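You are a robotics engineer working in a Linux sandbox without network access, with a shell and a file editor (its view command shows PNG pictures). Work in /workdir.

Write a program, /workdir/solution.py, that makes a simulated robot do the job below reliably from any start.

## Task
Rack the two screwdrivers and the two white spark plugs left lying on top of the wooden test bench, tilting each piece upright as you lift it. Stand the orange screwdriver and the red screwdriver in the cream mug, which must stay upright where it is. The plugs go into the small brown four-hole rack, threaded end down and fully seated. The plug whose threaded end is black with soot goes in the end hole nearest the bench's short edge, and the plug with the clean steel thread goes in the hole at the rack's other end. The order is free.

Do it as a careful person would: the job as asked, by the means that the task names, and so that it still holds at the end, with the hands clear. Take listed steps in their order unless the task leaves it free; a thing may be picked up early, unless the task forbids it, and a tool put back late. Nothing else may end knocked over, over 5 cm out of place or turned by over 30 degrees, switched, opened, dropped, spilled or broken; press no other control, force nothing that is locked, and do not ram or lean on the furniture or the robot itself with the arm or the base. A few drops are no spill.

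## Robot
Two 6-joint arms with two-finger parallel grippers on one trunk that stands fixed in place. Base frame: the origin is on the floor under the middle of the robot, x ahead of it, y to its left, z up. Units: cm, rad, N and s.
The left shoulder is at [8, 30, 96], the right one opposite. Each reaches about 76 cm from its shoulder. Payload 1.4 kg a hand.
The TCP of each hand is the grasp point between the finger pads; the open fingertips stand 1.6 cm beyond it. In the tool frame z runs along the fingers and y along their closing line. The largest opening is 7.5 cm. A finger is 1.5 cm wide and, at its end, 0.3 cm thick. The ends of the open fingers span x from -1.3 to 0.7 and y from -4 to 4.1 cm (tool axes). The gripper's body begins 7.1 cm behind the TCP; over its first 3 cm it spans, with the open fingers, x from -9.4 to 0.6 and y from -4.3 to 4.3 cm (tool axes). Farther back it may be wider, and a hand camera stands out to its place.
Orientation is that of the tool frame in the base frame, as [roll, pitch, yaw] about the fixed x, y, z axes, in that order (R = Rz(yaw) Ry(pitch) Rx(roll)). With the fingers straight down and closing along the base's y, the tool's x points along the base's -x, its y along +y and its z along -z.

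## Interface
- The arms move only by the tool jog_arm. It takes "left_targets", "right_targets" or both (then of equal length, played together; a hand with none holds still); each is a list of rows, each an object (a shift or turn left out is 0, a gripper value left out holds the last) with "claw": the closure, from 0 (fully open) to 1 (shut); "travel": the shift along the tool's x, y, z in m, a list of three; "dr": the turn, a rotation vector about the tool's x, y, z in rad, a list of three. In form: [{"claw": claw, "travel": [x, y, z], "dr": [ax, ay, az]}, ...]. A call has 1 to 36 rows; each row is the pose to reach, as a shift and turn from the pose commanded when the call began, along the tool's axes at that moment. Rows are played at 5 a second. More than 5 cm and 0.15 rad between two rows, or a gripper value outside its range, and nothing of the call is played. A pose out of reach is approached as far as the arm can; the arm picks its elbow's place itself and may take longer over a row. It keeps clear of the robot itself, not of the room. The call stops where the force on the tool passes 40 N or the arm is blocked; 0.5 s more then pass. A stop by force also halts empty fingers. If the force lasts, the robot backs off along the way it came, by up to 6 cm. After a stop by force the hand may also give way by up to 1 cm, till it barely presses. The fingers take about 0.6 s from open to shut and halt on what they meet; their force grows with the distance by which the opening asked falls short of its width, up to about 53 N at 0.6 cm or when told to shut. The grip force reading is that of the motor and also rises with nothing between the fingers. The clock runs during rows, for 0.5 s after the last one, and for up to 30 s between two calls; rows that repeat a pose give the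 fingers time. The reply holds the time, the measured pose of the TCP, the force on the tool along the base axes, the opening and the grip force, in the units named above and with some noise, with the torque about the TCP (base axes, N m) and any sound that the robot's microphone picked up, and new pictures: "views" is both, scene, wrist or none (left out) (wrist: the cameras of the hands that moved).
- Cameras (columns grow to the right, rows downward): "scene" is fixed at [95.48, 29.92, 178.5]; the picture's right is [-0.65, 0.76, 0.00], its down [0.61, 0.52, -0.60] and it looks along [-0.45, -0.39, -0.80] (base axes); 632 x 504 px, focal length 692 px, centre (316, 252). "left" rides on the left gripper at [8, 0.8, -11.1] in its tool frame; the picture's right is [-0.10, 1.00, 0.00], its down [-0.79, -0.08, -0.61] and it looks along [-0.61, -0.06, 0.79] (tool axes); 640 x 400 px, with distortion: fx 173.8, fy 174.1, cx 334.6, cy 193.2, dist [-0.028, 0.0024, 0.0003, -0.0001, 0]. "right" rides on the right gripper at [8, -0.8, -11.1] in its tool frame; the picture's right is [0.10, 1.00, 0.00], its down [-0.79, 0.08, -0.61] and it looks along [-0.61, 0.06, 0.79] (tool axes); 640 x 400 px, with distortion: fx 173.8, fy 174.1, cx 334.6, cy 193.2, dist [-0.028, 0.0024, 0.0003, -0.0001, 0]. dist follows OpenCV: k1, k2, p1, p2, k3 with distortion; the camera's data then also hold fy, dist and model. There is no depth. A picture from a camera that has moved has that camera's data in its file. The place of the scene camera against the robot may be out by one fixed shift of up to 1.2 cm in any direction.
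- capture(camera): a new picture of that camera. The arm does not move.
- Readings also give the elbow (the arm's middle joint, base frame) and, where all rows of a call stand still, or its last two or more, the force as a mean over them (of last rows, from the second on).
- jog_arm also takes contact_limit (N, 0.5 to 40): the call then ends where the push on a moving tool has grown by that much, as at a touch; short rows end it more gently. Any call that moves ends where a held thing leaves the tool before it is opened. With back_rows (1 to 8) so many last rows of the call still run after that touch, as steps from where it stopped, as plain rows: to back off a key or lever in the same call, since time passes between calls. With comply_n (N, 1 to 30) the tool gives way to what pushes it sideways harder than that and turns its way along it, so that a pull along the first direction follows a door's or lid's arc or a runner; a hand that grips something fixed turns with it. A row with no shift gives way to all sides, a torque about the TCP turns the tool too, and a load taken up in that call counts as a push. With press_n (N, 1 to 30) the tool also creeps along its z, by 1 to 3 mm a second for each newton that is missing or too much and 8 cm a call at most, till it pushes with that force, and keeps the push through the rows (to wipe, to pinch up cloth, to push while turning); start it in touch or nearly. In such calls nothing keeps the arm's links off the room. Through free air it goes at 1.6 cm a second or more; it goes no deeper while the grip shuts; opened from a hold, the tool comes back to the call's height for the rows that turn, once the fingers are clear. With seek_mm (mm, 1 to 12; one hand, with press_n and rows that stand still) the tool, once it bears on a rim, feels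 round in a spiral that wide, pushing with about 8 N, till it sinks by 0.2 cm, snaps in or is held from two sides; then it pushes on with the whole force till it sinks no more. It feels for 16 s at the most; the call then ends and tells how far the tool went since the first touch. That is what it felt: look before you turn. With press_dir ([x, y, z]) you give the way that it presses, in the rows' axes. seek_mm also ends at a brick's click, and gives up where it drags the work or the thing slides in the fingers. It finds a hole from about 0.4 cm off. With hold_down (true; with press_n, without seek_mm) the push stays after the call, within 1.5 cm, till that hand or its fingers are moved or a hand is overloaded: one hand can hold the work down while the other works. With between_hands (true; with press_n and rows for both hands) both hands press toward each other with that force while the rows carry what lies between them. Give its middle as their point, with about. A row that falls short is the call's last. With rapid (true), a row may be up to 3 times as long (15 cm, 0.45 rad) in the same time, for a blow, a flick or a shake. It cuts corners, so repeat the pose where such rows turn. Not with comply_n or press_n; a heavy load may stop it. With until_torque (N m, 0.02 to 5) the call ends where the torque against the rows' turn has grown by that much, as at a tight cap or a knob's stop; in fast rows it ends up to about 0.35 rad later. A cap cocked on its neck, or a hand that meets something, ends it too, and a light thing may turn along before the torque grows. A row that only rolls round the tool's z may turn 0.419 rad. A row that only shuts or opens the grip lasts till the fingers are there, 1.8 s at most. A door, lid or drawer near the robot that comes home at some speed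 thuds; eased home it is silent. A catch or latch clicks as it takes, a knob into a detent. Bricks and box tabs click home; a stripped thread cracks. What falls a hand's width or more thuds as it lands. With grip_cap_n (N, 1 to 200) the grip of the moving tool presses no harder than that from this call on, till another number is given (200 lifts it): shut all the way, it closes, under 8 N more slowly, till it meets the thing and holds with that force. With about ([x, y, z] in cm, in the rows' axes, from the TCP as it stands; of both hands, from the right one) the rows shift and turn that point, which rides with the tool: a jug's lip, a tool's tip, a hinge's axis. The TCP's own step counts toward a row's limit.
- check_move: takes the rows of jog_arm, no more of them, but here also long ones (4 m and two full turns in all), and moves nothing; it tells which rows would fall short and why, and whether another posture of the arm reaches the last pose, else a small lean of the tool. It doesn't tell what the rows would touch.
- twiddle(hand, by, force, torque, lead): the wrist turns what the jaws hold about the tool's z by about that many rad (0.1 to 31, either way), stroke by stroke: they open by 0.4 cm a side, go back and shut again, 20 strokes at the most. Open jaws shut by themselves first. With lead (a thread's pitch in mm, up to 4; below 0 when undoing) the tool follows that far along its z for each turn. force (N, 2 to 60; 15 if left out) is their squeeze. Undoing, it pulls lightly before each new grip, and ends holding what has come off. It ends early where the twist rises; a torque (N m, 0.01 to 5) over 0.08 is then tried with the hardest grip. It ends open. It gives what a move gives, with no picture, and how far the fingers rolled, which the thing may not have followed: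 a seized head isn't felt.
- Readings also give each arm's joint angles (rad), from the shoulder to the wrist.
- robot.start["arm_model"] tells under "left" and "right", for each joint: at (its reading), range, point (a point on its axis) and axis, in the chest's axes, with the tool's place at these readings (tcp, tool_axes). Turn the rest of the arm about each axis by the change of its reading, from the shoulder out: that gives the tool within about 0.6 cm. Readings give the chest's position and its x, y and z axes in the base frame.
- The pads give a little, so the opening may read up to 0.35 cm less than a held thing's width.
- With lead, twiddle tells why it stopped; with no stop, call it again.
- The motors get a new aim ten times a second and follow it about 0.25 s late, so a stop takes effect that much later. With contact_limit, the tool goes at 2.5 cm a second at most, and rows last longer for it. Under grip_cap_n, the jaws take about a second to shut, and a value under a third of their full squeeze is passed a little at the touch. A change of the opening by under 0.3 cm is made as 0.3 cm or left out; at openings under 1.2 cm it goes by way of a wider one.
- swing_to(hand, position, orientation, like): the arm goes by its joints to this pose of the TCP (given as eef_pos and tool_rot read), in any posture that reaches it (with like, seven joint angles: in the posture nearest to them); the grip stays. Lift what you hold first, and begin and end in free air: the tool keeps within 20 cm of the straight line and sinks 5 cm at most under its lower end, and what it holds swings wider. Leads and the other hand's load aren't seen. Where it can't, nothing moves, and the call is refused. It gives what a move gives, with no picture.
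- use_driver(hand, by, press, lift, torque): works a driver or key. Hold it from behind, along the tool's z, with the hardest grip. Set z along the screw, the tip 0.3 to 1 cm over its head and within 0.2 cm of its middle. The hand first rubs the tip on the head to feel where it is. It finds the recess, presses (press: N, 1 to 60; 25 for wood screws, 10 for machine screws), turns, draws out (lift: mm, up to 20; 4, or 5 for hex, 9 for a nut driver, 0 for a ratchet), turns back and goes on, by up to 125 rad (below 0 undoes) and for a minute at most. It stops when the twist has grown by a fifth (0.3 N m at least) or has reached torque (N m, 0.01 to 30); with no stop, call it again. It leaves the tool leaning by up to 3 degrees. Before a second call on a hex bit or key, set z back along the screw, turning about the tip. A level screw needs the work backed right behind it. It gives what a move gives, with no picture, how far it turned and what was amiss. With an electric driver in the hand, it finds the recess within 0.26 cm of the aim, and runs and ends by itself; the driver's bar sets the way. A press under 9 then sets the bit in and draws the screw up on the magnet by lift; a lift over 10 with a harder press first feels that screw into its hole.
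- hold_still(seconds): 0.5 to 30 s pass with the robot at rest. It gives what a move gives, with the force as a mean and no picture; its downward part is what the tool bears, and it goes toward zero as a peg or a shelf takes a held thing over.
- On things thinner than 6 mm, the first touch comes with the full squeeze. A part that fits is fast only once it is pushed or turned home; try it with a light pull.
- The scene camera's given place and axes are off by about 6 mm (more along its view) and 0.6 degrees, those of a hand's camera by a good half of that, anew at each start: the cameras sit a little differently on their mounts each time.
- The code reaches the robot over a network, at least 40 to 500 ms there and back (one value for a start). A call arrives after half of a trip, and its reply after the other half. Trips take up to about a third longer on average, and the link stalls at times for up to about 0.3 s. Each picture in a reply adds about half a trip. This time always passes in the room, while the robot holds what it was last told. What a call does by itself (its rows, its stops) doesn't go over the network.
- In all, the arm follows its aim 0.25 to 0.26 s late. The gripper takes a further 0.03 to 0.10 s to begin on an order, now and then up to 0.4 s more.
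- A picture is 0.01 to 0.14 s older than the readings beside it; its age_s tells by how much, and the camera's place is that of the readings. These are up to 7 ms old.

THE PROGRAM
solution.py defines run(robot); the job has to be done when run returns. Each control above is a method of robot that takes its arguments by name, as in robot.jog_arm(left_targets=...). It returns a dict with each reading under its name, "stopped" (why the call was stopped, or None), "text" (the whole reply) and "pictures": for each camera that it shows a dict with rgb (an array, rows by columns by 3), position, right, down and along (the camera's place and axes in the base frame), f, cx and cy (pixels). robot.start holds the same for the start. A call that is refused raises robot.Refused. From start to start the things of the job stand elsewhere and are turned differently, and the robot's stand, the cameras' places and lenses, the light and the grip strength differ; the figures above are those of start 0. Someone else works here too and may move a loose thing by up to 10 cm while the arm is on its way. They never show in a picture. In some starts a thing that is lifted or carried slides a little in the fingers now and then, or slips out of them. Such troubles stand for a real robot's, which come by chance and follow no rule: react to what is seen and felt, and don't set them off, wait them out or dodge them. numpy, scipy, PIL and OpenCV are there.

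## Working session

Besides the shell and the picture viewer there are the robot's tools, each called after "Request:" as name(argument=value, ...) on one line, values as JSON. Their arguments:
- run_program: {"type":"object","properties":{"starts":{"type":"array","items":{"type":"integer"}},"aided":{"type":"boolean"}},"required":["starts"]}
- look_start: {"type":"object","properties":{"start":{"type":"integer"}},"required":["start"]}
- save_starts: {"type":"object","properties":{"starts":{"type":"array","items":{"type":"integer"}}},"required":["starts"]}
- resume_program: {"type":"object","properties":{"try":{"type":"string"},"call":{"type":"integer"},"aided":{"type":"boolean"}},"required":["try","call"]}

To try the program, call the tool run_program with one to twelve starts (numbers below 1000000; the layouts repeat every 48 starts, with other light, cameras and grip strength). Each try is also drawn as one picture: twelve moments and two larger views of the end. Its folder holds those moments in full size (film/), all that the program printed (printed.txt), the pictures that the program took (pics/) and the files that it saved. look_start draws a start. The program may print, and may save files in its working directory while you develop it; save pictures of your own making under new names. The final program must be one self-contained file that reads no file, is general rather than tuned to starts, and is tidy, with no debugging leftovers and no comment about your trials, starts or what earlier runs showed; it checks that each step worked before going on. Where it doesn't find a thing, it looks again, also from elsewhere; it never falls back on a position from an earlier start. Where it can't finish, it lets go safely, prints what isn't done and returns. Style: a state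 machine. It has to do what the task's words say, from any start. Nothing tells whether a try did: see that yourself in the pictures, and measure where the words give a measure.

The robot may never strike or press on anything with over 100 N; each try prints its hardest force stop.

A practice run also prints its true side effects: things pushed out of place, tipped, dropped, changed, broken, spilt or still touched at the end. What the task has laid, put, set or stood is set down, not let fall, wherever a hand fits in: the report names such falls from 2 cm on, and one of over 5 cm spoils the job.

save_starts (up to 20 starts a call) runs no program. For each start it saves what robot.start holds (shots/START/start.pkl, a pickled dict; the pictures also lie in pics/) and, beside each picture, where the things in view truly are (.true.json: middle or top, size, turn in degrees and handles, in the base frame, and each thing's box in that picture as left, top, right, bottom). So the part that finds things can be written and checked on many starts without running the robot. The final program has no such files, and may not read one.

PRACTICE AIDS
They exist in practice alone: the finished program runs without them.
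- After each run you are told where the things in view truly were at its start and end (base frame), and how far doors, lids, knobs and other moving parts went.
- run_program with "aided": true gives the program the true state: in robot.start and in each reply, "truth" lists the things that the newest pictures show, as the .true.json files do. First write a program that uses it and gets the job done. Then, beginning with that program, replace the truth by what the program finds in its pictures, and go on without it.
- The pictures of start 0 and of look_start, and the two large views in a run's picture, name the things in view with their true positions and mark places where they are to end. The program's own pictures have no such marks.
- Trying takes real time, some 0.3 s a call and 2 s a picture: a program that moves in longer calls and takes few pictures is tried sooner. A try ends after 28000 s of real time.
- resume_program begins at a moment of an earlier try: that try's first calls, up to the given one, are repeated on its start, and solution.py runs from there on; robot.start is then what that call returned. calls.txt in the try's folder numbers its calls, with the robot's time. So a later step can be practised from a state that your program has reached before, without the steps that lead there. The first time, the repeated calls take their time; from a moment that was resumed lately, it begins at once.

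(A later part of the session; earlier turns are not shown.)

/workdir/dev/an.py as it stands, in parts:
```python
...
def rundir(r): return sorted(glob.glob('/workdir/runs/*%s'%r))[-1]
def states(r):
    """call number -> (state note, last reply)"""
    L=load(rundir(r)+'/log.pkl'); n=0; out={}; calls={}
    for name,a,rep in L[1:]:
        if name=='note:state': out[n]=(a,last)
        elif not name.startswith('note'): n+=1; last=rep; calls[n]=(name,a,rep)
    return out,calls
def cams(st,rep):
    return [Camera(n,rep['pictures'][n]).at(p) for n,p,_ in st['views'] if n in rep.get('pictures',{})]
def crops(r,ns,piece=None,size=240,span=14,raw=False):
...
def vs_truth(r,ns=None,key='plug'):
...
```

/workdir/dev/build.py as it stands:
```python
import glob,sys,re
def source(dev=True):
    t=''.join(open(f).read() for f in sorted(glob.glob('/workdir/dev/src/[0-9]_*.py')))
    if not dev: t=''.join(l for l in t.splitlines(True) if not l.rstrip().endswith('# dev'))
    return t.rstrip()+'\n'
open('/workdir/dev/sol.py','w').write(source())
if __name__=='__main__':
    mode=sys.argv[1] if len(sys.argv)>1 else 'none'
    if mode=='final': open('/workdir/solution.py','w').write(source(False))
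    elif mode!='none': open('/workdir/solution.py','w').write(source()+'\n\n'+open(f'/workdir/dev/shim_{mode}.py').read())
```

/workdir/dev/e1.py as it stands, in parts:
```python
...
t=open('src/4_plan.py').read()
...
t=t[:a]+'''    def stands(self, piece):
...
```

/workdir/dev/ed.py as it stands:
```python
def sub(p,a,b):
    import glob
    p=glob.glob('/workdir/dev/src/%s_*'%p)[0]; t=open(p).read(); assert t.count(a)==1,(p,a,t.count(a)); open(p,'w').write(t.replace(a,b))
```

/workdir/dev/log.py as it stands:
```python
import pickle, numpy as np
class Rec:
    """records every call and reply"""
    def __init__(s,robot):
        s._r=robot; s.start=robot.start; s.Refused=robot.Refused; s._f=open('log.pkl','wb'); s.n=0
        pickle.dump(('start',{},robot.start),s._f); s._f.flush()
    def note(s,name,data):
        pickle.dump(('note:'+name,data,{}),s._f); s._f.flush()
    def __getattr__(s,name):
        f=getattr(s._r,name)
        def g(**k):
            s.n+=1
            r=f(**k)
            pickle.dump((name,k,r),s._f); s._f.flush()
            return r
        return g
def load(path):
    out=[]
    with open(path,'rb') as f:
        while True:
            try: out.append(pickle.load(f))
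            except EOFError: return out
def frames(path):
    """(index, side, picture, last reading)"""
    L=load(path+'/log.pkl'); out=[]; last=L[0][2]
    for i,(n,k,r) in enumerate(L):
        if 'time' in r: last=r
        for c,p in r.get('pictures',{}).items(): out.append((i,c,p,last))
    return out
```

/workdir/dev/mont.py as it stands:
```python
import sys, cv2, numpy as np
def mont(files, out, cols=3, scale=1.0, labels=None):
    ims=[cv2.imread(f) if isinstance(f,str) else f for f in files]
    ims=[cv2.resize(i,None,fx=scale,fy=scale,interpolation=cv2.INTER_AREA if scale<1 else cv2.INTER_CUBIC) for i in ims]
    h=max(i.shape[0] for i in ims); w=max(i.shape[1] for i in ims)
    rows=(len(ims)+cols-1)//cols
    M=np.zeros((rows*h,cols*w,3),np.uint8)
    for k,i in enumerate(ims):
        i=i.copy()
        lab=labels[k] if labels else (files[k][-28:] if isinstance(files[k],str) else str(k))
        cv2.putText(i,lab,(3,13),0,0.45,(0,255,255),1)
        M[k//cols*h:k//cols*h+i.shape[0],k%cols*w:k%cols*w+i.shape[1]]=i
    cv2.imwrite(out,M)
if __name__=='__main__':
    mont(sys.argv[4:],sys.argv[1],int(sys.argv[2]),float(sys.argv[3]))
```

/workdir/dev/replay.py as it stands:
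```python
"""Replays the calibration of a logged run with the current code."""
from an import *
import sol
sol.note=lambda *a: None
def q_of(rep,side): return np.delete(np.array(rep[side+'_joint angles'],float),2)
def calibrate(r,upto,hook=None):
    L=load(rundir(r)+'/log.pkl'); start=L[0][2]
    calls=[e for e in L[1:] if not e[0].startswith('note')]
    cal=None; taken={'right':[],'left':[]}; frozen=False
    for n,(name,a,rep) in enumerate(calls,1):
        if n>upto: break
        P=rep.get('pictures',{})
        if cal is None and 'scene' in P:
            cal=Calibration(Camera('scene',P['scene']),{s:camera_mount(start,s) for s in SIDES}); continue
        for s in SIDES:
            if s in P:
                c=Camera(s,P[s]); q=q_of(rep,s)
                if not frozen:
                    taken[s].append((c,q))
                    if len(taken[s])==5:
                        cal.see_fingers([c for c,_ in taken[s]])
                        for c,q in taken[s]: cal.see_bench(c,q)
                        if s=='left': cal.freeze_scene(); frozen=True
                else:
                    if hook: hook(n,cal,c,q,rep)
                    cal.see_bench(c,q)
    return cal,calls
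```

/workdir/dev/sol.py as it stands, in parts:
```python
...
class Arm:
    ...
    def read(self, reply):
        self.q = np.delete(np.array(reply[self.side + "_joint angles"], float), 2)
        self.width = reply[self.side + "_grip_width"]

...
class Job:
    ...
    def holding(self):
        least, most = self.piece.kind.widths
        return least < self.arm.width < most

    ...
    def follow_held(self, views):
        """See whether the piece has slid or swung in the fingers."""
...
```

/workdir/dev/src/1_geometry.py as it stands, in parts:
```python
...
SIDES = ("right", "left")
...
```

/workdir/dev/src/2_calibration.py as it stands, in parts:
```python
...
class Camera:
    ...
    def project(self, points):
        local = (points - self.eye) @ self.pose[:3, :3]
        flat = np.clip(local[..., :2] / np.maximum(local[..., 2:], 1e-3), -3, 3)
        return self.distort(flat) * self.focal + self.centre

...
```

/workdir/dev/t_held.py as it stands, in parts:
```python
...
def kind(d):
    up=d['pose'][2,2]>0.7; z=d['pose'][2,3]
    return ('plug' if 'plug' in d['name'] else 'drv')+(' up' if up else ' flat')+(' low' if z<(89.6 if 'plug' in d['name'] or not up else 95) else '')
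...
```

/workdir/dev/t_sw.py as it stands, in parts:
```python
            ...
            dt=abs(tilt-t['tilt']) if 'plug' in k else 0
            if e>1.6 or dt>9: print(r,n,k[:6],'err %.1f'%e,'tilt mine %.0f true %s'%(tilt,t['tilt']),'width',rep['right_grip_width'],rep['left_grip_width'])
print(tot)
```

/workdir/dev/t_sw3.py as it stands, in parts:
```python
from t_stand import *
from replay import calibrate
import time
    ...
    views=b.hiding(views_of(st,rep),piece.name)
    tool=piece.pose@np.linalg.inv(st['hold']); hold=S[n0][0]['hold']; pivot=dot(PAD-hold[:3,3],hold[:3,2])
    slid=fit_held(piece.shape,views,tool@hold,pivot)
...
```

Request:
run_program(starts=[32,34,35,33,13,54,56,60], aided=true)

```text
start 32: the program ran to its end; ended at 406 s after 173 calls; force stops 0; side effects: none; picture: runs/016_start32/film.png
truly, at the start (base frame, cm): spare spark plug middle [57.0, -21.0, 87.0], turned 1.0 degrees; fourth plug rack hole top [64.5, -3.0, 87.2], turned 0.0 degrees; short screwdriver middle [49.6, -26.5, 87.3], turned 88.0 degrees; mug middle [80.3, -24.8, 90.7], turned -175.0 degrees; short screwdriver middle [55.3, -38.3, 87.3], turned 95.0 degrees; fouled spark plug middle [45.0, -19.1, 87.0], turned 0.0 degrees; first plug rack hole top [49.5, -3.0, 87.2], turned 0.0 degrees; plug tester blast button middle [51.0, 17.2, 91.2], slid to -0.0 (shut 0.0, open 0.5); plug tester power switch middle [59.0, 15.9, 90.0], turned to -0.0 degrees (shut 0.0, open 50.0); plug tester spark button middle [67.0, 17.2, 91.2], slid to -0.0 (shut 0.0, open 0.5)
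truly, at the end (base frame, cm): spare spark plug middle [64.5, -2.9, 91.3], turned 105.0 degrees; fourth plug rack hole top [64.5, -3.0, 87.2], turned 0.0 degrees; short screwdriver middle [81.7, -23.4, 94.2], turned 89.0 degrees; mug middle [80.3, -24.8, 90.7], turned -175.0 degrees; short screwdriver middle [81.4, -26.3, 94.9], turned 103.0 degrees; fouled spark plug middle [49.6, -2.9, 91.3], turned 90.0 degrees; first plug rack hole top [49.5, -3.0, 87.2], turned 0.0 degrees; plug tester blast button middle [51.0, 17.2, 91.2], slid to -0.0 (shut 0.0, open 0.5); plug tester power switch middle [59.0, 15.9, 90.0], turned to -0.0 degrees (shut 0.0, open 50.0)
truly, parts that move: plug tester blast button slides from 0 (shut) to 5 (open) mm: -0 at the start, -0 to -0 on the way, -0 at the end; plug tester power switch turns from 0 (shut) to 50 (open) degrees: -0 at the start, -0 to -0 on the way, -0 at the end; plug tester spark button slides from 0 (shut) to 5 (open) mm: -0 at the start, -0 to -0 on the way, -0 at the end; lamp tester power switch turns from 0 (shut) to 50 (open) degrees: -0 at the start, -0 to -0 on the way, -0 at the end; test bench spark plug drawer slides from 0 (shut) to 359 (open) mm: 0 at the start, 0 to 0 on the way, 0 at the end; test bench lamp drawer slides from 0 (shut) to 359 (open) mm: 0 at the start, 0 to 0 on the way, 0 at the end; lamp tester circuit dial turns from 0 (shut) to 135 (open) degrees: 0 at the start, 0 to 0 on the way, 0 at the end
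All four pieces are in place.

start 34: the program ran to its end; ended at 570 s after 232 calls; force stops 0; side effects: none; picture: runs/016_start34/film.png
truly, at the start (base frame, cm): spare spark plug middle [57.0, -1.0, 87.0], turned 1.0 degrees; fourth plug rack hole top [64.5, 17.0, 87.2], turned 0.0 degrees; short screwdriver middle [49.6, -6.5, 87.3], turned 88.0 degrees; mug middle [75.6, 0.6, 90.7], turned -6.0 degrees; short screwdriver middle [56.7, -16.6, 87.3], turned 124.0 degrees; fouled spark plug middle [45.0, 0.9, 87.0], turned 0.0 degrees; first plug rack hole top [49.5, 17.0, 87.2], turned 0.0 degrees; plug tester blast button middle [51.0, 37.2, 91.2], slid to -0.0 (shut 0.0, open 0.5); plug tester power switch middle [59.0, 35.9, 90.0], turned to -0.0 degrees (shut 0.0, open 50.0); plug tester spark button middle [67.0, 37.2, 91.2], slid to -0.0 (shut 0.0, open 0.5); hitch ball middle [72.0, 28.0, 91.4], turned 0.0 degrees; test bench spark plug drawer middle [70.0, -3.7, 73.8], slid to 0.0 (shut 0.0, open 35.9)
truly, at the end (base frame, cm): spare spark plug middle [64.5, 17.2, 91.3], turned 54.0 degrees; fourth plug rack hole top [64.5, 17.0, 87.2], turned 0.0 degrees; short screwdriver middle [72.5, 0.3, 94.2], turned -179.0 degrees; mug middle [75.6, 0.6, 90.7], turned -6.0 degrees; short screwdriver middle [74.4, 2.4, 94.4], turned 56.0 degrees; fouled spark plug middle [49.7, 17.1, 91.3], turned 99.0 degrees; first plug rack hole top [49.5, 17.0, 87.2], turned 0.0 degrees; plug tester blast button middle [51.0, 37.2, 91.2], slid to -0.0 (shut 0.0, open 0.5); plug tester power switch middle [59.0, 35.9, 90.0], turned to -0.0 degrees (shut 0.0, open 50.0); plug tester spark button middle [67.0, 37.2, 91.2], slid to -0.0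 (shut 0.0, open 0.5)
truly, parts that move: plug tester blast button slides from 0 (shut) to 5 (open) mm: -0 at the start, -0 to -0 on the way, -0 at the end; plug tester power switch turns from 0 (shut) to 50 (open) degrees: -0 at the start, -0 to -0 on the way, -0 at the end; plug tester spark button slides from 0 (shut) to 5 (open) mm: -0 at the start, -0 to -0 on the way, -0 at the end; test bench spark plug drawer slides from 0 (shut) to 359 (open) mm: 0 at the start, 0 to 0 on the way, 0 at the end; lamp tester circuit dial turns from 0 (shut) to 135 (open) degrees: 0 at the start, 0 to 0 on the way, 0 at the end; lamp tester power switch turns from 0 (shut) to 50 (open) degrees: -0 at the start, -0 to -0 on the way, -0 at the end
All four pieces are in place.

start 35: the program ran to its end; ended at 411 s after 153 calls; force stops 0; side effects: none; picture: runs/016_start35/film.png
truly, at the start (base frame, cm): spare spark plug middle [57.0, -21.0, 87.0], turned 1.0 degrees; fourth plug rack hole top [64.5, -3.0, 87.2], turned 0.0 degrees; short screwdriver middle [49.6, -26.5, 87.3], turned 88.0 degrees; mug middle [83.7, -21.7, 90.7], turned 7.0 degrees; short screwdriver middle [56.5, -38.2, 87.3], turned 150.0 degrees; fouled spark plug middle [45.0, -19.1, 87.0], turned 0.0 degrees; first plug rack hole top [49.5, -3.0, 87.2], turned 0.0 degrees; plug tester blast button middle [51.0, 17.2, 91.2], slid to -0.0 (shut 0.0, open 0.5); plug tester power switch middle [59.0, 15.9, 90.0], turned to -0.0 degrees (shut 0.0, open 50.0); plug tester spark button middle [67.0, 17.2, 91.2], slid to -0.0 (shut 0.0, open 0.5)
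truly, at the end (base frame, cm): spare spark plug middle [64.5, -2.9, 91.3], turned 104.0 degrees; fourth plug rack hole top [64.5, -3.0, 87.2], turned 0.0 degrees; short screwdriver middle [81.3, -20.2, 94.5], turned 94.0 degrees; mug middle [83.7, -21.7, 90.7], turned 7.0 degrees; short screwdriver middle [81.6, -23.2, 94.2], turned 56.0 degrees; fouled spark plug middle [49.5, -3.1, 91.3], turned 89.0 degrees; first plug rack hole top [49.5, -3.0, 87.2], turned 0.0 degrees; plug tester blast button middle [51.0, 17.2, 91.2], slid to -0.0 (shut 0.0, open 0.5); plug tester power switch middle [59.0, 15.9, 90.0], turned to -0.0 degrees (shut 0.0, open 50.0)
truly, parts that move: plug tester blast button slides from 0 (shut) to 5 (open) mm: -0 at the start, -0 to -0 on the way, -0 at the end; plug tester power switch turns from 0 (shut) to 50 (open) degrees: -0 at the start, -0 to -0 on the way, -0 at the end; plug tester spark button slides from 0 (shut) to 5 (open) mm: -0 at the start, -0 to -0 on the way, -0 at the end; lamp tester power switch turns from 0 (shut) to 50 (open) degrees: -0 at the start, -0 to -0 on the way, -0 at the end; lamp tester circuit dial turns from 0 (shut) to 135 (open) degrees: 0 at the start, 0 to 0 on the way, 0 at the end
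All four pieces are in place.

start 33: the program ran to its end; ended at 605 s after 249 calls; force stops 0; side effects: none; picture: runs/016_start33/film.png
truly, at the start (base frame, cm): spare spark plug middle [57.0, -1.0, 87.0], turned 1.0 degrees; fourth plug rack hole top [64.5, 17.0, 87.2], turned 0.0 degrees; short screwdriver middle [49.6, -6.5, 87.3], turned 88.0 degrees; mug middle [72.0, 4.8, 90.7], turned 102.0 degrees; short screwdriver middle [53.7, -17.4, 87.3], turned 49.0 degrees; fouled spark plug middle [45.0, 0.9, 87.0], turned 0.0 degrees; first plug rack hole top [49.5, 17.0, 87.2], turned 0.0 degrees; plug tester blast button middle [51.0, 37.2, 91.2], slid to -0.0 (shut 0.0, open 0.5); plug tester power switch middle [59.0, 35.9, 90.0], turned to -0.0 degrees (shut 0.0, open 50.0); plug tester spark button middle [67.0, 37.2, 91.2], slid to -0.0 (shut 0.0, open 0.5); hitch ball middle [72.0, 28.0, 91.4], turned 0.0 degrees; test bench spark plug drawer middle [70.0, -3.7, 73.8], slid to 0.0 (shut 0.0, open 35.9)
truly, at the end (base frame, cm): spare spark plug middle [64.7, 17.0, 91.3], turned 46.0 degrees; fourth plug rack hole top [64.5, 17.0, 87.2], turned 0.0 degrees; short screwdriver middle [72.7, 4.7, 94.5], turned 122.0 degrees; mug middle [72.0, 4.8, 90.7], turned 102.0 degrees; short screwdriver middle [71.2, 2.4, 94.2], turned 132.0 degrees; fouled spark plug middle [49.5, 17.2, 91.3], turned 102.0 degrees; first plug rack hole top [49.5, 17.0, 87.2], turned 0.0 degrees; plug tester blast button middle [51.0, 37.2, 91.2], slid to -0.0 (shut 0.0, open 0.5); plug tester power switch middle [59.0, 35.9, 90.0], turned to -0.0 degrees (shut 0.0, open 50.0); plug tester spark button middle [67.0, 37.2, 91.2], slid to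 -0.0 (shut 0.0, open 0.5)
truly, parts that move: plug tester blast button slides from 0 (shut) to 5 (open) mm: -0 at the start, -0 to -0 on the way, -0 at the end; plug tester power switch turns from 0 (shut) to 50 (open) degrees: -0 at the start, -0 to -0 on the way, -0 at the end; plug tester spark button slides from 0 (shut) to 5 (open) mm: -0 at the start, -0 to -0 on the way, -0 at the end; test bench spark plug drawer slides from 0 (shut) to 359 (open) mm: 0 at the start, 0 to 0 on the way, 0 at the end; lamp tester circuit dial turns from 0 (shut) to 135 (open) degrees: 0 at the start, 0 to 0 on the way, 0 at the end; test bench lamp drawer slides from 0 (shut) to 359 (open) mm: 0 at the start, 0 to 0 on the way, 0 at the end
the red screwdriver has shifted in the fingers
grip was interrupted: stopped in row 6 (left hand): the held thing left the tool; the commanded pose is now the measured one
All four pieces are in place.

start 13: the program ran to its end; ended at 717 s after 284 calls; force stops 0; side effects: none; picture: runs/016_start13/film.png
truly, at the start (base frame, cm): spare spark plug middle [62.0, -1.0, 87.0], turned 1.0 degrees; fourth plug rack hole top [69.5, 17.0, 87.2], turned 0.0 degrees; short screwdriver middle [54.6, -6.5, 87.3], turned 88.0 degrees; mug middle [73.9, 4.9, 90.7], turned 100.0 degrees; short screwdriver middle [58.7, -18.0, 87.3], turned 147.0 degrees; fouled spark plug middle [50.0, 0.9, 87.0], turned 0.0 degrees; first plug rack hole top [54.5, 17.0, 87.2], turned 0.0 degrees; plug tester blast button middle [56.0, 37.2, 91.2], slid to -0.0 (shut 0.0, open 0.5); plug tester power switch middle [64.0, 35.9, 90.0], turned to -0.0 degrees (shut 0.0, open 50.0); plug tester spark button middle [72.0, 37.2,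 91.2], slid to -0.0 (shut 0.0, open 0.5); hitch ball middle [77.0, 28.0, 91.4], turned 0.0 degrees
truly, at the end (base frame, cm): spare spark plug middle [69.8, 17.1, 91.3], turned 112.0 degrees; fourth plug rack hole top [69.5, 17.0, 87.2], turned 0.0 degrees; short screwdriver middle [73.5, 2.1, 94.2], turned 153.0 degrees; mug middle [73.9, 4.9, 90.7], turned 100.0 degrees; short screwdriver middle [75.9, 4.1, 95.1], turned 79.0 degrees; fouled spark plug middle [54.5, 17.2, 91.3], turned 18.0 degrees; first plug rack hole top [54.5, 17.0, 87.2], turned 0.0 degrees; plug tester blast button middle [56.0, 37.2, 91.2], slid to -0.0 (shut 0.0, open 0.5); plug tester power switch middle [64.0, 35.9, 90.0], turned to -0.0 degrees (shut 0.0, open 50.0)
truly, parts that move: plug tester blast button slides from 0 (shut) to 5 (open) mm: -0 at the start, -0 to -0 on the way, -0 at the end; plug tester power switch turns from 0 (shut) to 50 (open) degrees: -0 at the start, -0 to -0 on the way, -0 at the end; plug tester spark button slides from 0 (shut) to 5 (open) mm: -0 at the start, -0 to -0 on the way, -0 at the end; test bench spark plug drawer slides from 0 (shut) to 359 (open) mm: 0 at the start, 0 to 0 on the way, 0 at the end; test bench lamp drawer slides from 0 (shut) to 359 (open) mm: 0 at the start, 0 to 0 on the way, 0 at the end; lamp tester circuit dial turns from 0 (shut) to 135 (open) degrees: 0 at the start, 0 to 0 on the way, 0 at the end; lamp tester power switch turns from 0 (shut) to 50 (open) degrees: -0 at the start, -0 to -0 on the way, -0 at the end
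grip was interrupted: stopped in row 5 (right hand): the held thing left the tool; the commanded pose is now the measured one
carry was interrupted: stopped in row 7 (right hand): the held thing left the tool; the commanded pose is now the measured one
carry was interrupted: stopped in row 8 (right hand): the held thing left the tool; the commanded pose is now the measured one
All four pieces are in place.

start 54: the program ran to its end; ended at 685 s after 278 calls; force stops 0; side effects: none; picture: runs/016_start54/film.png
truly, at the start (base frame, cm): spare spark plug middle [57.0, -1.0, 87.0], turned 1.0 degrees; fourth plug rack hole top [64.5, 17.0, 87.2], turned 0.0 degrees; short screwdriver middle [49.6, -6.5, 87.3], turned 88.0 degrees; mug middle [77.2, -12.8, 90.7], turned 98.0 degrees; short screwdriver middle [55.7, -13.1, 87.3], turned 92.0 degrees; fouled spark plug middle [45.0, 0.9, 87.0], turned 0.0 degrees; first plug rack hole top [49.5, 17.0, 87.2], turned 0.0 degrees; plug tester blast button middle [51.0, 37.2, 91.2], slid to -0.0 (shut 0.0, open 0.5); plug tester power switch middle [59.0, 35.9, 90.0], turned to -0.0 degrees (shut 0.0, open 50.0); plug tester spark button middle [67.0, 37.2, 91.2], slid to -0.0 (shut 0.0, open 0.5); hitch ball middle [72.0, 28.0, 91.4], turned 0.0 degrees; test bench spark plug drawer middle [70.0, -3.7, 73.8], slid to 0.0 (shut 0.0, open 35.9)
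truly, at the end (base frame, cm): spare spark plug middle [64.6, 17.2, 91.3], turned -6.0 degrees; fourth plug rack hole top [64.5, 17.0, 87.2], turned 0.0 degrees; short screwdriver middle [78.2, -13.5, 94.2], turned 165.0 degrees; mug middle [77.2, -12.8, 90.7], turned 98.0 degrees; short screwdriver middle [76.2, -15.9, 94.9], turned -7.0 degrees; fouled spark plug middle [49.5, 17.0, 91.3], turned 136.0 degrees; first plug rack hole top [49.5, 17.0, 87.2], turned 0.0 degrees; plug tester blast button middle [51.0, 37.2, 91.2], slid to -0.0 (shut 0.0, open 0.5); plug tester power switch middle [59.0, 35.9, 90.0], turned to -0.0 degrees (shut 0.0, open 50.0); plug tester spark button middle [67.0, 37.2, 91.2], slid to -0.0 (shut 0.0, open 0.5)
truly, parts that move: plug tester blast button slides from 0 (shut) to 5 (open) mm: -0 at the start, -0 to -0 on the way, -0 at the end; plug tester power switch turns from 0 (shut) to 50 (open) degrees: -0 at the start, -0 to -0 on the way, -0 at the end; plug tester spark button slides from 0 (shut) to 5 (open) mm: -0 at the start, -0 to -0 on the way, -0 at the end; test bench spark plug drawer slides from 0 (shut) to 359 (open) mm: 0 at the start, 0 to 0 on the way, 0 at the end; lamp tester power switch turns from 0 (shut) to 50 (open) degrees: -0 at the start, -0 to -0 on the way, -0 at the end; lamp tester circuit dial turns from 0 (shut) to 135 (open) degrees: 0 at the start, 0 to 0 on the way, 0 at the end
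grip was interrupted: stopped in row 6 (right hand): the held thing left the tool; the commanded pose is now the measured one
grip was interrupted: stopped in row 6 (right hand): the held thing left the tool; the commanded pose is now the measured one
grip was interrupted: stopped in row 6 (left hand): the held thing left the tool; the commanded pose is now the measured one
All four pieces are in place.

start 56: the program ran to its end; ended at 738 s after 308 calls; force stops 0; side effects: none; picture: runs/016_start56/film.png
truly, at the start (base frame, cm): spare spark plug middle [62.0, -1.0, 87.0], turned 1.0 degrees; fourth plug rack hole top [69.5, 17.0, 87.2], turned 0.0 degrees; short screwdriver middle [54.6, -6.5, 87.3], turned 88.0 degrees; mug middle [76.0, -0.5, 90.7], turned 69.0 degrees; short screwdriver middle [56.9, -17.9, 87.3], turned 91.0 degrees; fouled spark plug middle [50.0, 0.9, 87.0], turned 0.0 degrees; first plug rack hole top [54.5, 17.0, 87.2], turned 0.0 degrees; plug tester power switch middle [64.0, 35.9, 90.0], turned to -0.0 degrees (shut 0.0, open 50.0); plug tester spark button middle [72.0, 37.2, 91.2], slid to -0.0 (shut 0.0, open 0.5); hitch ball middle [77.0, 28.0, 91.4], turned 0.0 degrees
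truly, at the end (base frame, cm): spare spark plug middle [69.5, 17.0, 91.3], turned 2.0 degrees; fourth plug rack hole top [69.5, 17.0, 87.2], turned 0.0 degrees; short screwdriver middle [75.0, -0.5, 94.5], turned 164.0 degrees; mug middle [76.0, -0.5, 90.7], turned 69.0 degrees; short screwdriver middle [76.4, -3.0, 94.2], turned -14.0 degrees; fouled spark plug middle [54.7, 17.0, 91.3], turned -126.0 degrees; first plug rack hole top [54.5, 17.0, 87.2], turned 0.0 degrees
truly, parts that move: plug tester power switch turns from 0 (shut) to 50 (open) degrees: -0 at the start, -0 to -0 on the way, -0 at the end; plug tester spark button slides from 0 (shut) to 5 (open) mm: -0 at the start, -0 to -0 on the way, -0 at the end; plug tester blast button slides from 0 (shut) to 5 (open) mm: -0 at the start, -0 to -0 on the way, -0 at the end; test bench spark plug drawer slides from 0 (shut) to 359 (open) mm: 0 at the start, 0 to 0 on the way, 0 at the end; lamp tester power switch turns from 0 (shut) to 50 (open) degrees: -0 at the start, -0 to -0 on the way, -0 at the end; lamp tester circuit dial turns from 0 (shut) to 135 (open) degrees: 0 at the start, 0 to 0 on the way, 0 at the end
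carry was interrupted: stopped in row 9 (right hand): the held thing left the tool; the commanded pose is now the measured one
the sooty plug has slipped out
the sooty plug stopped 0.6 cm short
the sooty plug stopped 0.5 cm short
the sooty plug stopped 0.5 cm short
All four pieces are in place.

start 60: the program ran to its end; ended at 498 s after 210 calls; force stops 0; side effects: none; picture: runs/016_start60/film.png
truly, at the start (base frame, cm): spare spark plug middle [57.0, -1.0, 87.0], turned 1.0 degrees; fourth plug rack hole top [64.5, 17.0, 87.2], turned 0.0 degrees; short screwdriver middle [49.6, -6.5, 87.3], turned 88.0 degrees; mug middle [78.1, -1.8, 90.7], turned -42.0 degrees; short screwdriver middle [53.0, -18.1, 87.3], turned 135.0 degrees; fouled spark plug middle [45.0, 0.9, 87.0], turned 0.0 degrees; first plug rack hole top [49.5, 17.0, 87.2], turned 0.0 degrees; plug tester blast button middle [51.0, 37.2, 91.2], slid to -0.0 (shut 0.0, open 0.5); plug tester power switch middle [59.0, 35.9, 90.0], turned to -0.0 degrees (shut 0.0, open 50.0); plug tester spark button middle [67.0, 37.2, 91.2], slid to -0.0 (shut 0.0, open 0.5); hitch ball middle [72.0, 28.0, 91.4], turned 0.0 degrees; test bench spark plug drawer middle [70.0, -3.7, 73.8], slid to 0.0 (shut 0.0, open 35.9)
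truly, at the end (base frame, cm): spare spark plug middle [64.8, 17.0, 91.3], turned 46.0 degrees; fourth plug rack hole top [64.5, 17.0, 87.2], turned 0.0 degrees; short screwdriver middle [75.7, 0.0, 94.2], turned 45.0 degrees; mug middle [78.1, -1.8, 90.7], turned -42.0 degrees; short screwdriver middle [77.5, -2.3, 94.5], turned 128.0 degrees; fouled spark plug middle [49.2, 17.0, 91.3], turned 119.0 degrees; first plug rack hole top [49.5, 17.0, 87.2], turned 0.0 degrees; plug tester blast button middle [51.0, 37.2, 91.2], slid to -0.0 (shut 0.0, open 0.5); plug tester power switch middle [59.0, 35.9, 90.0], turned to -0.0 degrees (shut 0.0, open 50.0); plug tester spark button middle [67.0, 37.2, 91.2], slid to -0.0 (shut 0.0, open 0.5)
truly, parts that move: plug tester blast button slides from 0 (shut) to 5 (open) mm: -0 at the start, -0 to -0 on the way, -0 at the end; plug tester power switch turns from 0 (shut) to 50 (open) degrees: -0 at the start, -0 to -0 on the way, -0 at the end; plug tester spark button slides from 0 (shut) to 5 (open) mm: -0 at the start, -0 to -0 on the way, -0 at the end; test bench spark plug drawer slides from 0 (shut) to 359 (open) mm: 0 at the start, 0 to 0 on the way, 0 at the end; lamp tester power switch turns from 0 (shut) to 50 (open) degrees: -0 at the start, -0 to -0 on the way, -0 at the end; lamp tester circuit dial turns from 0 (shut) to 135 (open) degrees: 0 at the start, 0 to 0 on the way, 0 at the end; test bench lamp drawer slides from 0 (shut) to 359 (open) mm: 0 at the start, 0 to 0 on the way, 0 at the end
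All four pieces are in place.
```

```bash
cd /workdir/dev; grep -E "^[0-9]+ (grasp|width|setdown|short|swung|STATE (recover|search))" ../runs/016_start56/notes.txt | cut -c1-130 | tail -32; for r in 33 13 54; do grep -E "swung" ../runs/016_start$r/notes.txt; done
```

```text
92 short [-0.08 -0.08 -0.12]
99 grasp orange screwdriver right 2.91 [0.99 0.   0.14] [-0.5  -0.   13.06] 5.20
110 width 2.93
112 setdown True 3.19 [74.26 -2.91 87.3 ] [-0.07  0.14  0.99]
119 short [ 0.13 -0.01 -0.01]
126 grasp clean plug right 18.54 [ 0.74  0.33 -0.59] [-1.26 -0.56  4.33] 3.00
134 width 1.94
136 setdown False 9.61 [52.33 10.5  87.14] [-0.87 -0.5   0.  ]
143 short [0.15 0.04 0.08]
150 grasp clean plug left 1.00 [ 0.81 -0.   -0.59] [-0.88  0.    6.05] 3.00
159 width 1.17
161 setdown True 0.00 [69.1  17.15 87.2 ] [0. 0. 1.]
171 short [ 0.04 -0.07  0.03]
178 grasp sooty plug right 6.03 [ 0.86  0.   -0.52] [-0.89 -0.    5.96] 3.80
188 width 1.17
190 setdown True 0.01 [54.1  17.09 87.2 ] [0. 0. 1.]
193 STATE recover sooty plug right
198 STATE search sooty plug right
212 STATE search sooty plug right
217 grasp sooty plug left 0.00 [ 0.81 -0.   -0.59] [-0.7   0.    6.53] 3.80
224 width 1.10
226 setdown True 0.00 [54.1  17.09 87.2 ] [0. 0. 1.]
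240 short [-0.04  0.04  0.64]
251 short [-0.01 -0.03  0.5 ]
265 short [-0.04 -0.03  0.5 ]
266 setdown False 9.00 [54.04 29.04 87.14] [-0.71 -0.71  0.  ]
271 setdown False 9.36 [ 50.5  -18.83  87.58] [-0.5   0.87  0.  ]
278 short [ 0.09 -0.04 -0.06]
285 grasp sooty plug right 0.00 [ 0.9  -0.   -0.44] [-0.9  -0.    5.87] 3.80
292 width 1.14
294 setdown True 0.00 [54.1  17.09 87.2 ] [0. 0. 1.]
301 short [ 0.04 -0.1   0.1 ]
41 swung [0.55 0.60 0.40 0.60 0.78]
```

```bash
cd /workdir/dev; python - <<'E'
from an import *
S,C=states('016_start56')
print([n for n in S if 188<n<280])
ims,lab=[],[]
for n in (215,217,222):
    n=min(S,key=lambda k:abs(k-n)); a,b=crops('016_start56',[n],'sooty',size=240,span=20); ims+=a; lab+=b
a,b=crops('016_start56',[226,[k for k in S if k<240][-1],[k for k in S if k<251][-1]],'sooty',size=240,span=20); ims+=a; lab+=b
mont(ims,'m1.png',6,1,lab)
vs_truth('016_start56',[n for n in S if 188<n<280],'sooty')
E
sed -n '/^190 /,/^226 /p' ../runs/016_start56/notes.txt | grep -E "STATE|^[0-9]+ 2 |shades" | cut -c1-200
```

```text
[190, 193, 198, 200, 202, 205, 207, 209, 212, 214, 217, 220, 222, 226, 229, 231, 242, 253, 256, 269, 271, 273, 275]
190 sooty  mine [49.53  0.83 91.43] tilt 90 | true-mine [0.27 0.07 0.07] tilt 90 size [2.4, 2.0, 8.2] [90.4, 92.5]
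193 sooty  mine [49.53  0.83 91.43] tilt 90 | true-mine [ 7.97 19.07  6.97] tilt 82 size [2.4, 2.0, 8.2] [96.4, 100.4]
214 sooty  mine [54.53 28.86 87.04] tilt 90 | true-mine [ 0.27 -0.06 -0.04] tilt 90 size [2.4, 2.0, 8.2] [85.5, 88.6]
217 sooty  mine [54.53 28.86 87.04] tilt 90 | true-mine [ 0.27 -0.06 -0.04] tilt 90 size [2.4, 2.0, 8.2] [85.5, 88.6]
220 sooty  mine [54.47 28.83 87.04] tilt 90 | true-mine [ 0.33 -0.03 -0.04] tilt 90 size [2.4, 2.0, 8.2] [85.5, 88.6]
222 sooty  mine [54.41 28.83 87.04] tilt 90 | true-mine [ 0.39 -0.03 -0.04] tilt 90 size [2.4, 2.0, 8.2] [85.5, 88.6]
226 sooty  mine [54.56 28.97 90.61] tilt 88 | true-mine [ 0.04 -0.17  0.59] tilt 90 size [2.4, 2.0, 8.2] [89.6, 92.7]
229 sooty  mine [53.76 16.77 97.65] tilt 3 | true-mine [ 0.44 -0.07 -0.25] tilt 3 size [2.4, 2.0, 8.2] [93.3, 101.6]
231 sooty  mine [54.26 17.06 95.67] tilt 1 | true-mine [ 0.34 -0.06 -0.57] tilt 2 size [2.4, 2.0, 8.2] [91.0, 99.3]
242 sooty  mine [54.2  17.22 94.93] tilt 0 | true-mine [ 0.3  -0.12 -0.63] tilt 2 size [2.4, 2.0, 8.2] [90.2, 98.5]
253 sooty  mine [54.21 16.85 95.43] tilt 0 | true-mine [ 0.29 -0.05 -0.63] tilt 3 size [2.4, 2.0, 8.2] [90.7, 99.0]
256 sooty  mine [54.11 16.93 95.18] tilt 0 | true-mine [ 0.29 -0.03 -0.58] tilt 3 size [2.4, 2.0, 8.2] [90.4, 98.8]
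269 sooty  mine [51.57 26.51 93.6 ] tilt 91 | true-mine [ 0.53 -0.11  0.1 ] tilt 90 size [2.4, 2.0, 8.2] [92.2, 95.3]
271 sooty  mine [51.93 26.93 92.24] tilt 90 | true-mine [-0.13 -0.73 -0.54] tilt 88 size [2.4, 2.0, 8.2] [90.0, 93.3]
273 sooty  mine [ 48.5  -14.72  94.48] tilt 91 | true-mine [ 0.2   0.02 -0.18] tilt 91 size [2.4, 2.0, 8.2] [92.7, 95.9]
275 sooty  mine [ 48.43 -15.18  92.3 ] tilt 90 | true-mine [ 0.27  0.08 -0.1 ] tilt 90 size [2.4, 2.0, 8.2] [90.6, 93.7]
190 STATE carry sooty plug right
192 STATE align sooty plug right
193 STATE recover sooty plug right
195 STATE look sooty plug right
198 2 [[[69.10 17.20 87.20] 1.22] [[66.30 14.70 87.00] 0.49]]
198 shades [None]
198 STATE search sooty plug right
200 2 [[[69.10 17.20 87.20] 1.22] [[66.30 14.60 87.00] 0.48]]
200 shades [None]
202 2 [[[69.10 17.20 87.20] 1.17]]
202 shades [None]
205 2 [[[69.20 17.20 87.20] 1.22] [[66.30 14.60 87.00] 0.49]]
205 shades [None]
207 2 [[[69.20 17.20 87.20] 1.23]]
207 shades [None]
209 2 [[[69.20 17.20 87.20] 1.22] [[66.30 14.70 87.00] 0.49]]
209 shades [None]
209 STATE look sooty plug right
212 2 [[[69.10 17.20 87.20] 1.22] [[66.30 14.70 87.00] 0.48]]
212 shades [None]
212 STATE search sooty plug right
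214 2 [[[69.20 17.20 87.20] 1.23] [[66.30 14.70 87.00] 0.49] [[58.60 29.70 87.00] 1.20] [[47.40 27.50 87.00] 0.52] [[47.50 29.70 87.00] 0.50] [[47.40 27.80 87.00] 0.55] [[59.00 27.90 87.00] 0.53]]
214 shades [None -0.92]
214 STATE look sooty plug left
217 2 [[[69.10 17.20 87.20] 1.22] [[66.30 14.70 87.00] 0.49]]
217 shades [None]
217 STATE choose sooty plug left
217 STATE approach sooty plug left
220 2 [[[69.10 17.10 87.20] 1.07] [[58.50 29.60 87.00] 1.34] [[66.50 14.30 87.00] 0.43] [[47.70 26.80 87.00] 0.49] [[47.70 27.70 87.00] 0.47] [[58.50 29.50 87.00] 0.96]]
220 shades [None None]
222 2 [[[69.10 17.10 87.20] 1.05] [[58.40 29.60 87.00] 1.39] [[66.40 14.20 87.00] 0.44] [[48.60 27.40 87.00] 0.47] [[49.20 29.30 87.00] 0.57] [[50.40 28.50 87.00] 0.73] [[58.40 29.50 87.00] 0.99]]
222 shades [None None]
222 STATE grip sooty plug left
```

View /workdir/dev/m1.png

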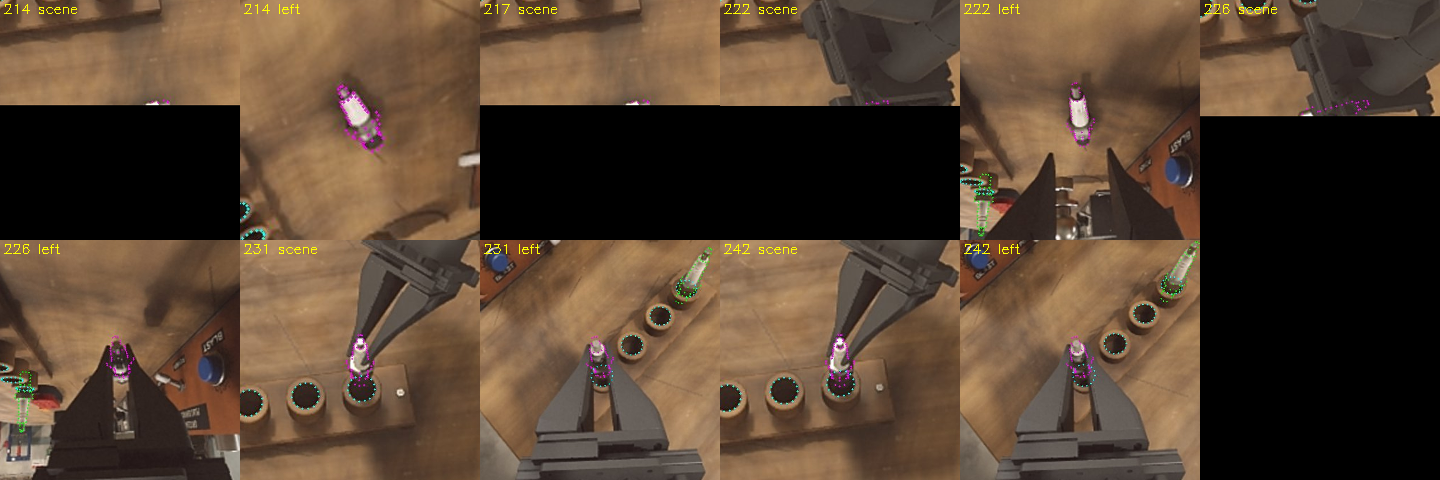

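```bash
cd /workdir/dev; python - <<'E'
from an import *
S,C=states('016_start56')
for n in range(188,197):
    rep=C[n][2]; print(n,rep['right_grip_width'],rep['right_grip_force'],[(t['centre'],t['tilt']) for t in rep.get('truth',[]) if 'fouled' in t['name'] and 'centre' in t],[k for k in rep if 'sound' in k or 'hear' in k], rep['text'][-150:].replace('\n',' ') if n in(194,) else '')
ims,lab=[],[]
st,rep=S[193]
for c in cams(st,rep):
    mid=np.array([57.5,19.9,98.4]); px=c.project(mid); half=9*c.focal[0]/((mid-c.eye)@c.pose[:3,2])
    im=cv2.imread(rundir('016_start56')+'/snap/193_%s.jpg'%c.name); U,V=np.meshgrid(np.linspace(-half,half,300),np.linspace(-half,half,300))
    ims.append(cv2.remap(im,((np.dstack([U,V])+px)*2+.5).astype(np.float32),None,cv2.INTER_CUBIC)); lab.append(c.name)
mont(ims,'m1.png',2,1,lab)
# all readings of small widths in all runs
for d in sorted(glob.glob('/workdir/runs/01[0-9]_start*')):
    r=os.path.basename(d)
    S,C=states(r); out=[]
    for n,(name,a,rep) in C.items():
        for s in SIDES:
            w=rep.get(s+'_grip_width',9)
            if w<0.8: out.append((n,w))
    if out: print(r,out[:14])
E
```

```text
188 1.17 58.7 [([50.0, 0.9, 87.0], 90)] [] 
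189 1.17 58.7 [([49.8, 0.9, 91.5], 90)] [] 
190 1.17 59.0 [([49.8, 0.9, 91.5], 90)] [] 
191 0.44 59.2 [([56.9, 18.0, 100.8], 81)] [] 
192 0.44 59.0 [([57.5, 19.9, 98.5], 82)] [] 
193 0.44 59.7 [([57.5, 19.9, 98.4], 82)] [] 
194 3.85 0.1 [([54.8, 28.8, 87.0], 90)] ['heard'] he tool's z of: [1.92, -2.094] chest position: [-0.02, -0.01, 96.01] chest axes: [[1.0, 0.0, 0.0], [0.0, 1.0, 0.0], [0.0, 0.0, 1.0]] heard: thud, thud
195 3.85 0.0 [([54.8, 28.8, 87.0], 90)] [] 
196 3.85 0.1 [([54.8, 28.8, 87.0], 90)] [] 
010_start8 [(64, 0.0), (99, 0.0), (113, 0.0), (175, 0.0), (274, 0.0)]
011_start13 [(62, 0.0), (221, 0.0), (239, 0.0), (334, 0.0)]
011_start16 [(60, 0.0)]
011_start17 [(61, 0.0)]
013_start13 [(200, 0.0), (240, 0.0)]
013_start20 [(137, 0.0)]
013_start21 [(142, 0.0)]
013_start22 [(110, 0.0), (125, 0.0)]Traceback (most recent call last):
  File "<stdin>", line 15, in <module>
  File "/workdir/dev/an.py", line 11, in states
    L=load(rundir(r)+'/log.pkl'); n=0; out={}; calls={}
  File "/workdir/dev/log.py", line 19, in load
    with open(path,'rb') as f:
         ~~~~^^^^^^^^^^^
FileNotFoundError: [Errno 2] No such file or directory: '/workdir/runs/014_start23/log.pkl'
```

View /workdir/dev/m1.png

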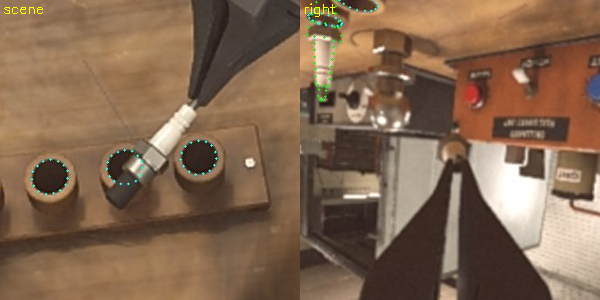

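```bash
cd /workdir/dev; cat > /tmp/e.py <<'E'
import sys,glob; sys.path.insert(0,'/workdir/dev')
from ed import sub
sub('7','''        least, most = self.piece.kind.widths
        return least < self.arm.width < most
''','''        return self.bench.held is not None and self.arm.width > 0.2
''')
sub('7','''> 0.14
''','''> 0.4 * self.piece.kind.slack
''')
sub('7','''        if self.bench.held and self.holding():
            self.follow_held(views)''','''        if self.holding():
            self.follow_held(views)''')
sub('7','''        if self.bench.held and self.holding():
            self.misses += 1''','''        if self.holding():
            self.misses += 1''')
sub('7','''        if self.holding():
            self.bench.held, self.hold''','''        if piece.kind.widths[0] < self.arm.width < piece.kind.widths[1]:
            self.bench.held, self.hold''')
sub('4','''(0.55, 2.7)''','''(0.8, 2.7)''')
sub('4','''least and most that the opening reads with it in the grip''','''least and most that the opening reads with it well gripped''')
E
python /tmp/e.py; python build.py dev; sed -i "s/^for r,n,n0,side in .*/for r,n,n0,side in (('016_start56',193,0,'right'),):/; s/tool=piece.pose@np.linalg.inv(st\['hold'\]); /cal,_=calibrate(r,n); tool=cal.chain(side,q_of(rep,side))[0]; /; s/import calibrate/import calibrate,q_of/" t_sw3.py; python t_sw3.py
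```

```text
swung [0.8661898329132482, 0.6991115523217043, 0.4123110669462005, 1.2178810339201638, 0.6265263035240378]
016_start56 193 tilt 89.99314878043448 82 [ 0.37 -0.49 -1.1 ] on [-0.48 -0.   -0.88] [ 0.45 -0.18  9.46]
  final inf relay 10.308996938995747 [55.33 -5.79 87.14] [-0.93  0.25  0.26] tool [ 0.7  -0.19 -0.69] [-0.66  0.19 -0.73] [46.57 -3.64 90.02]
```

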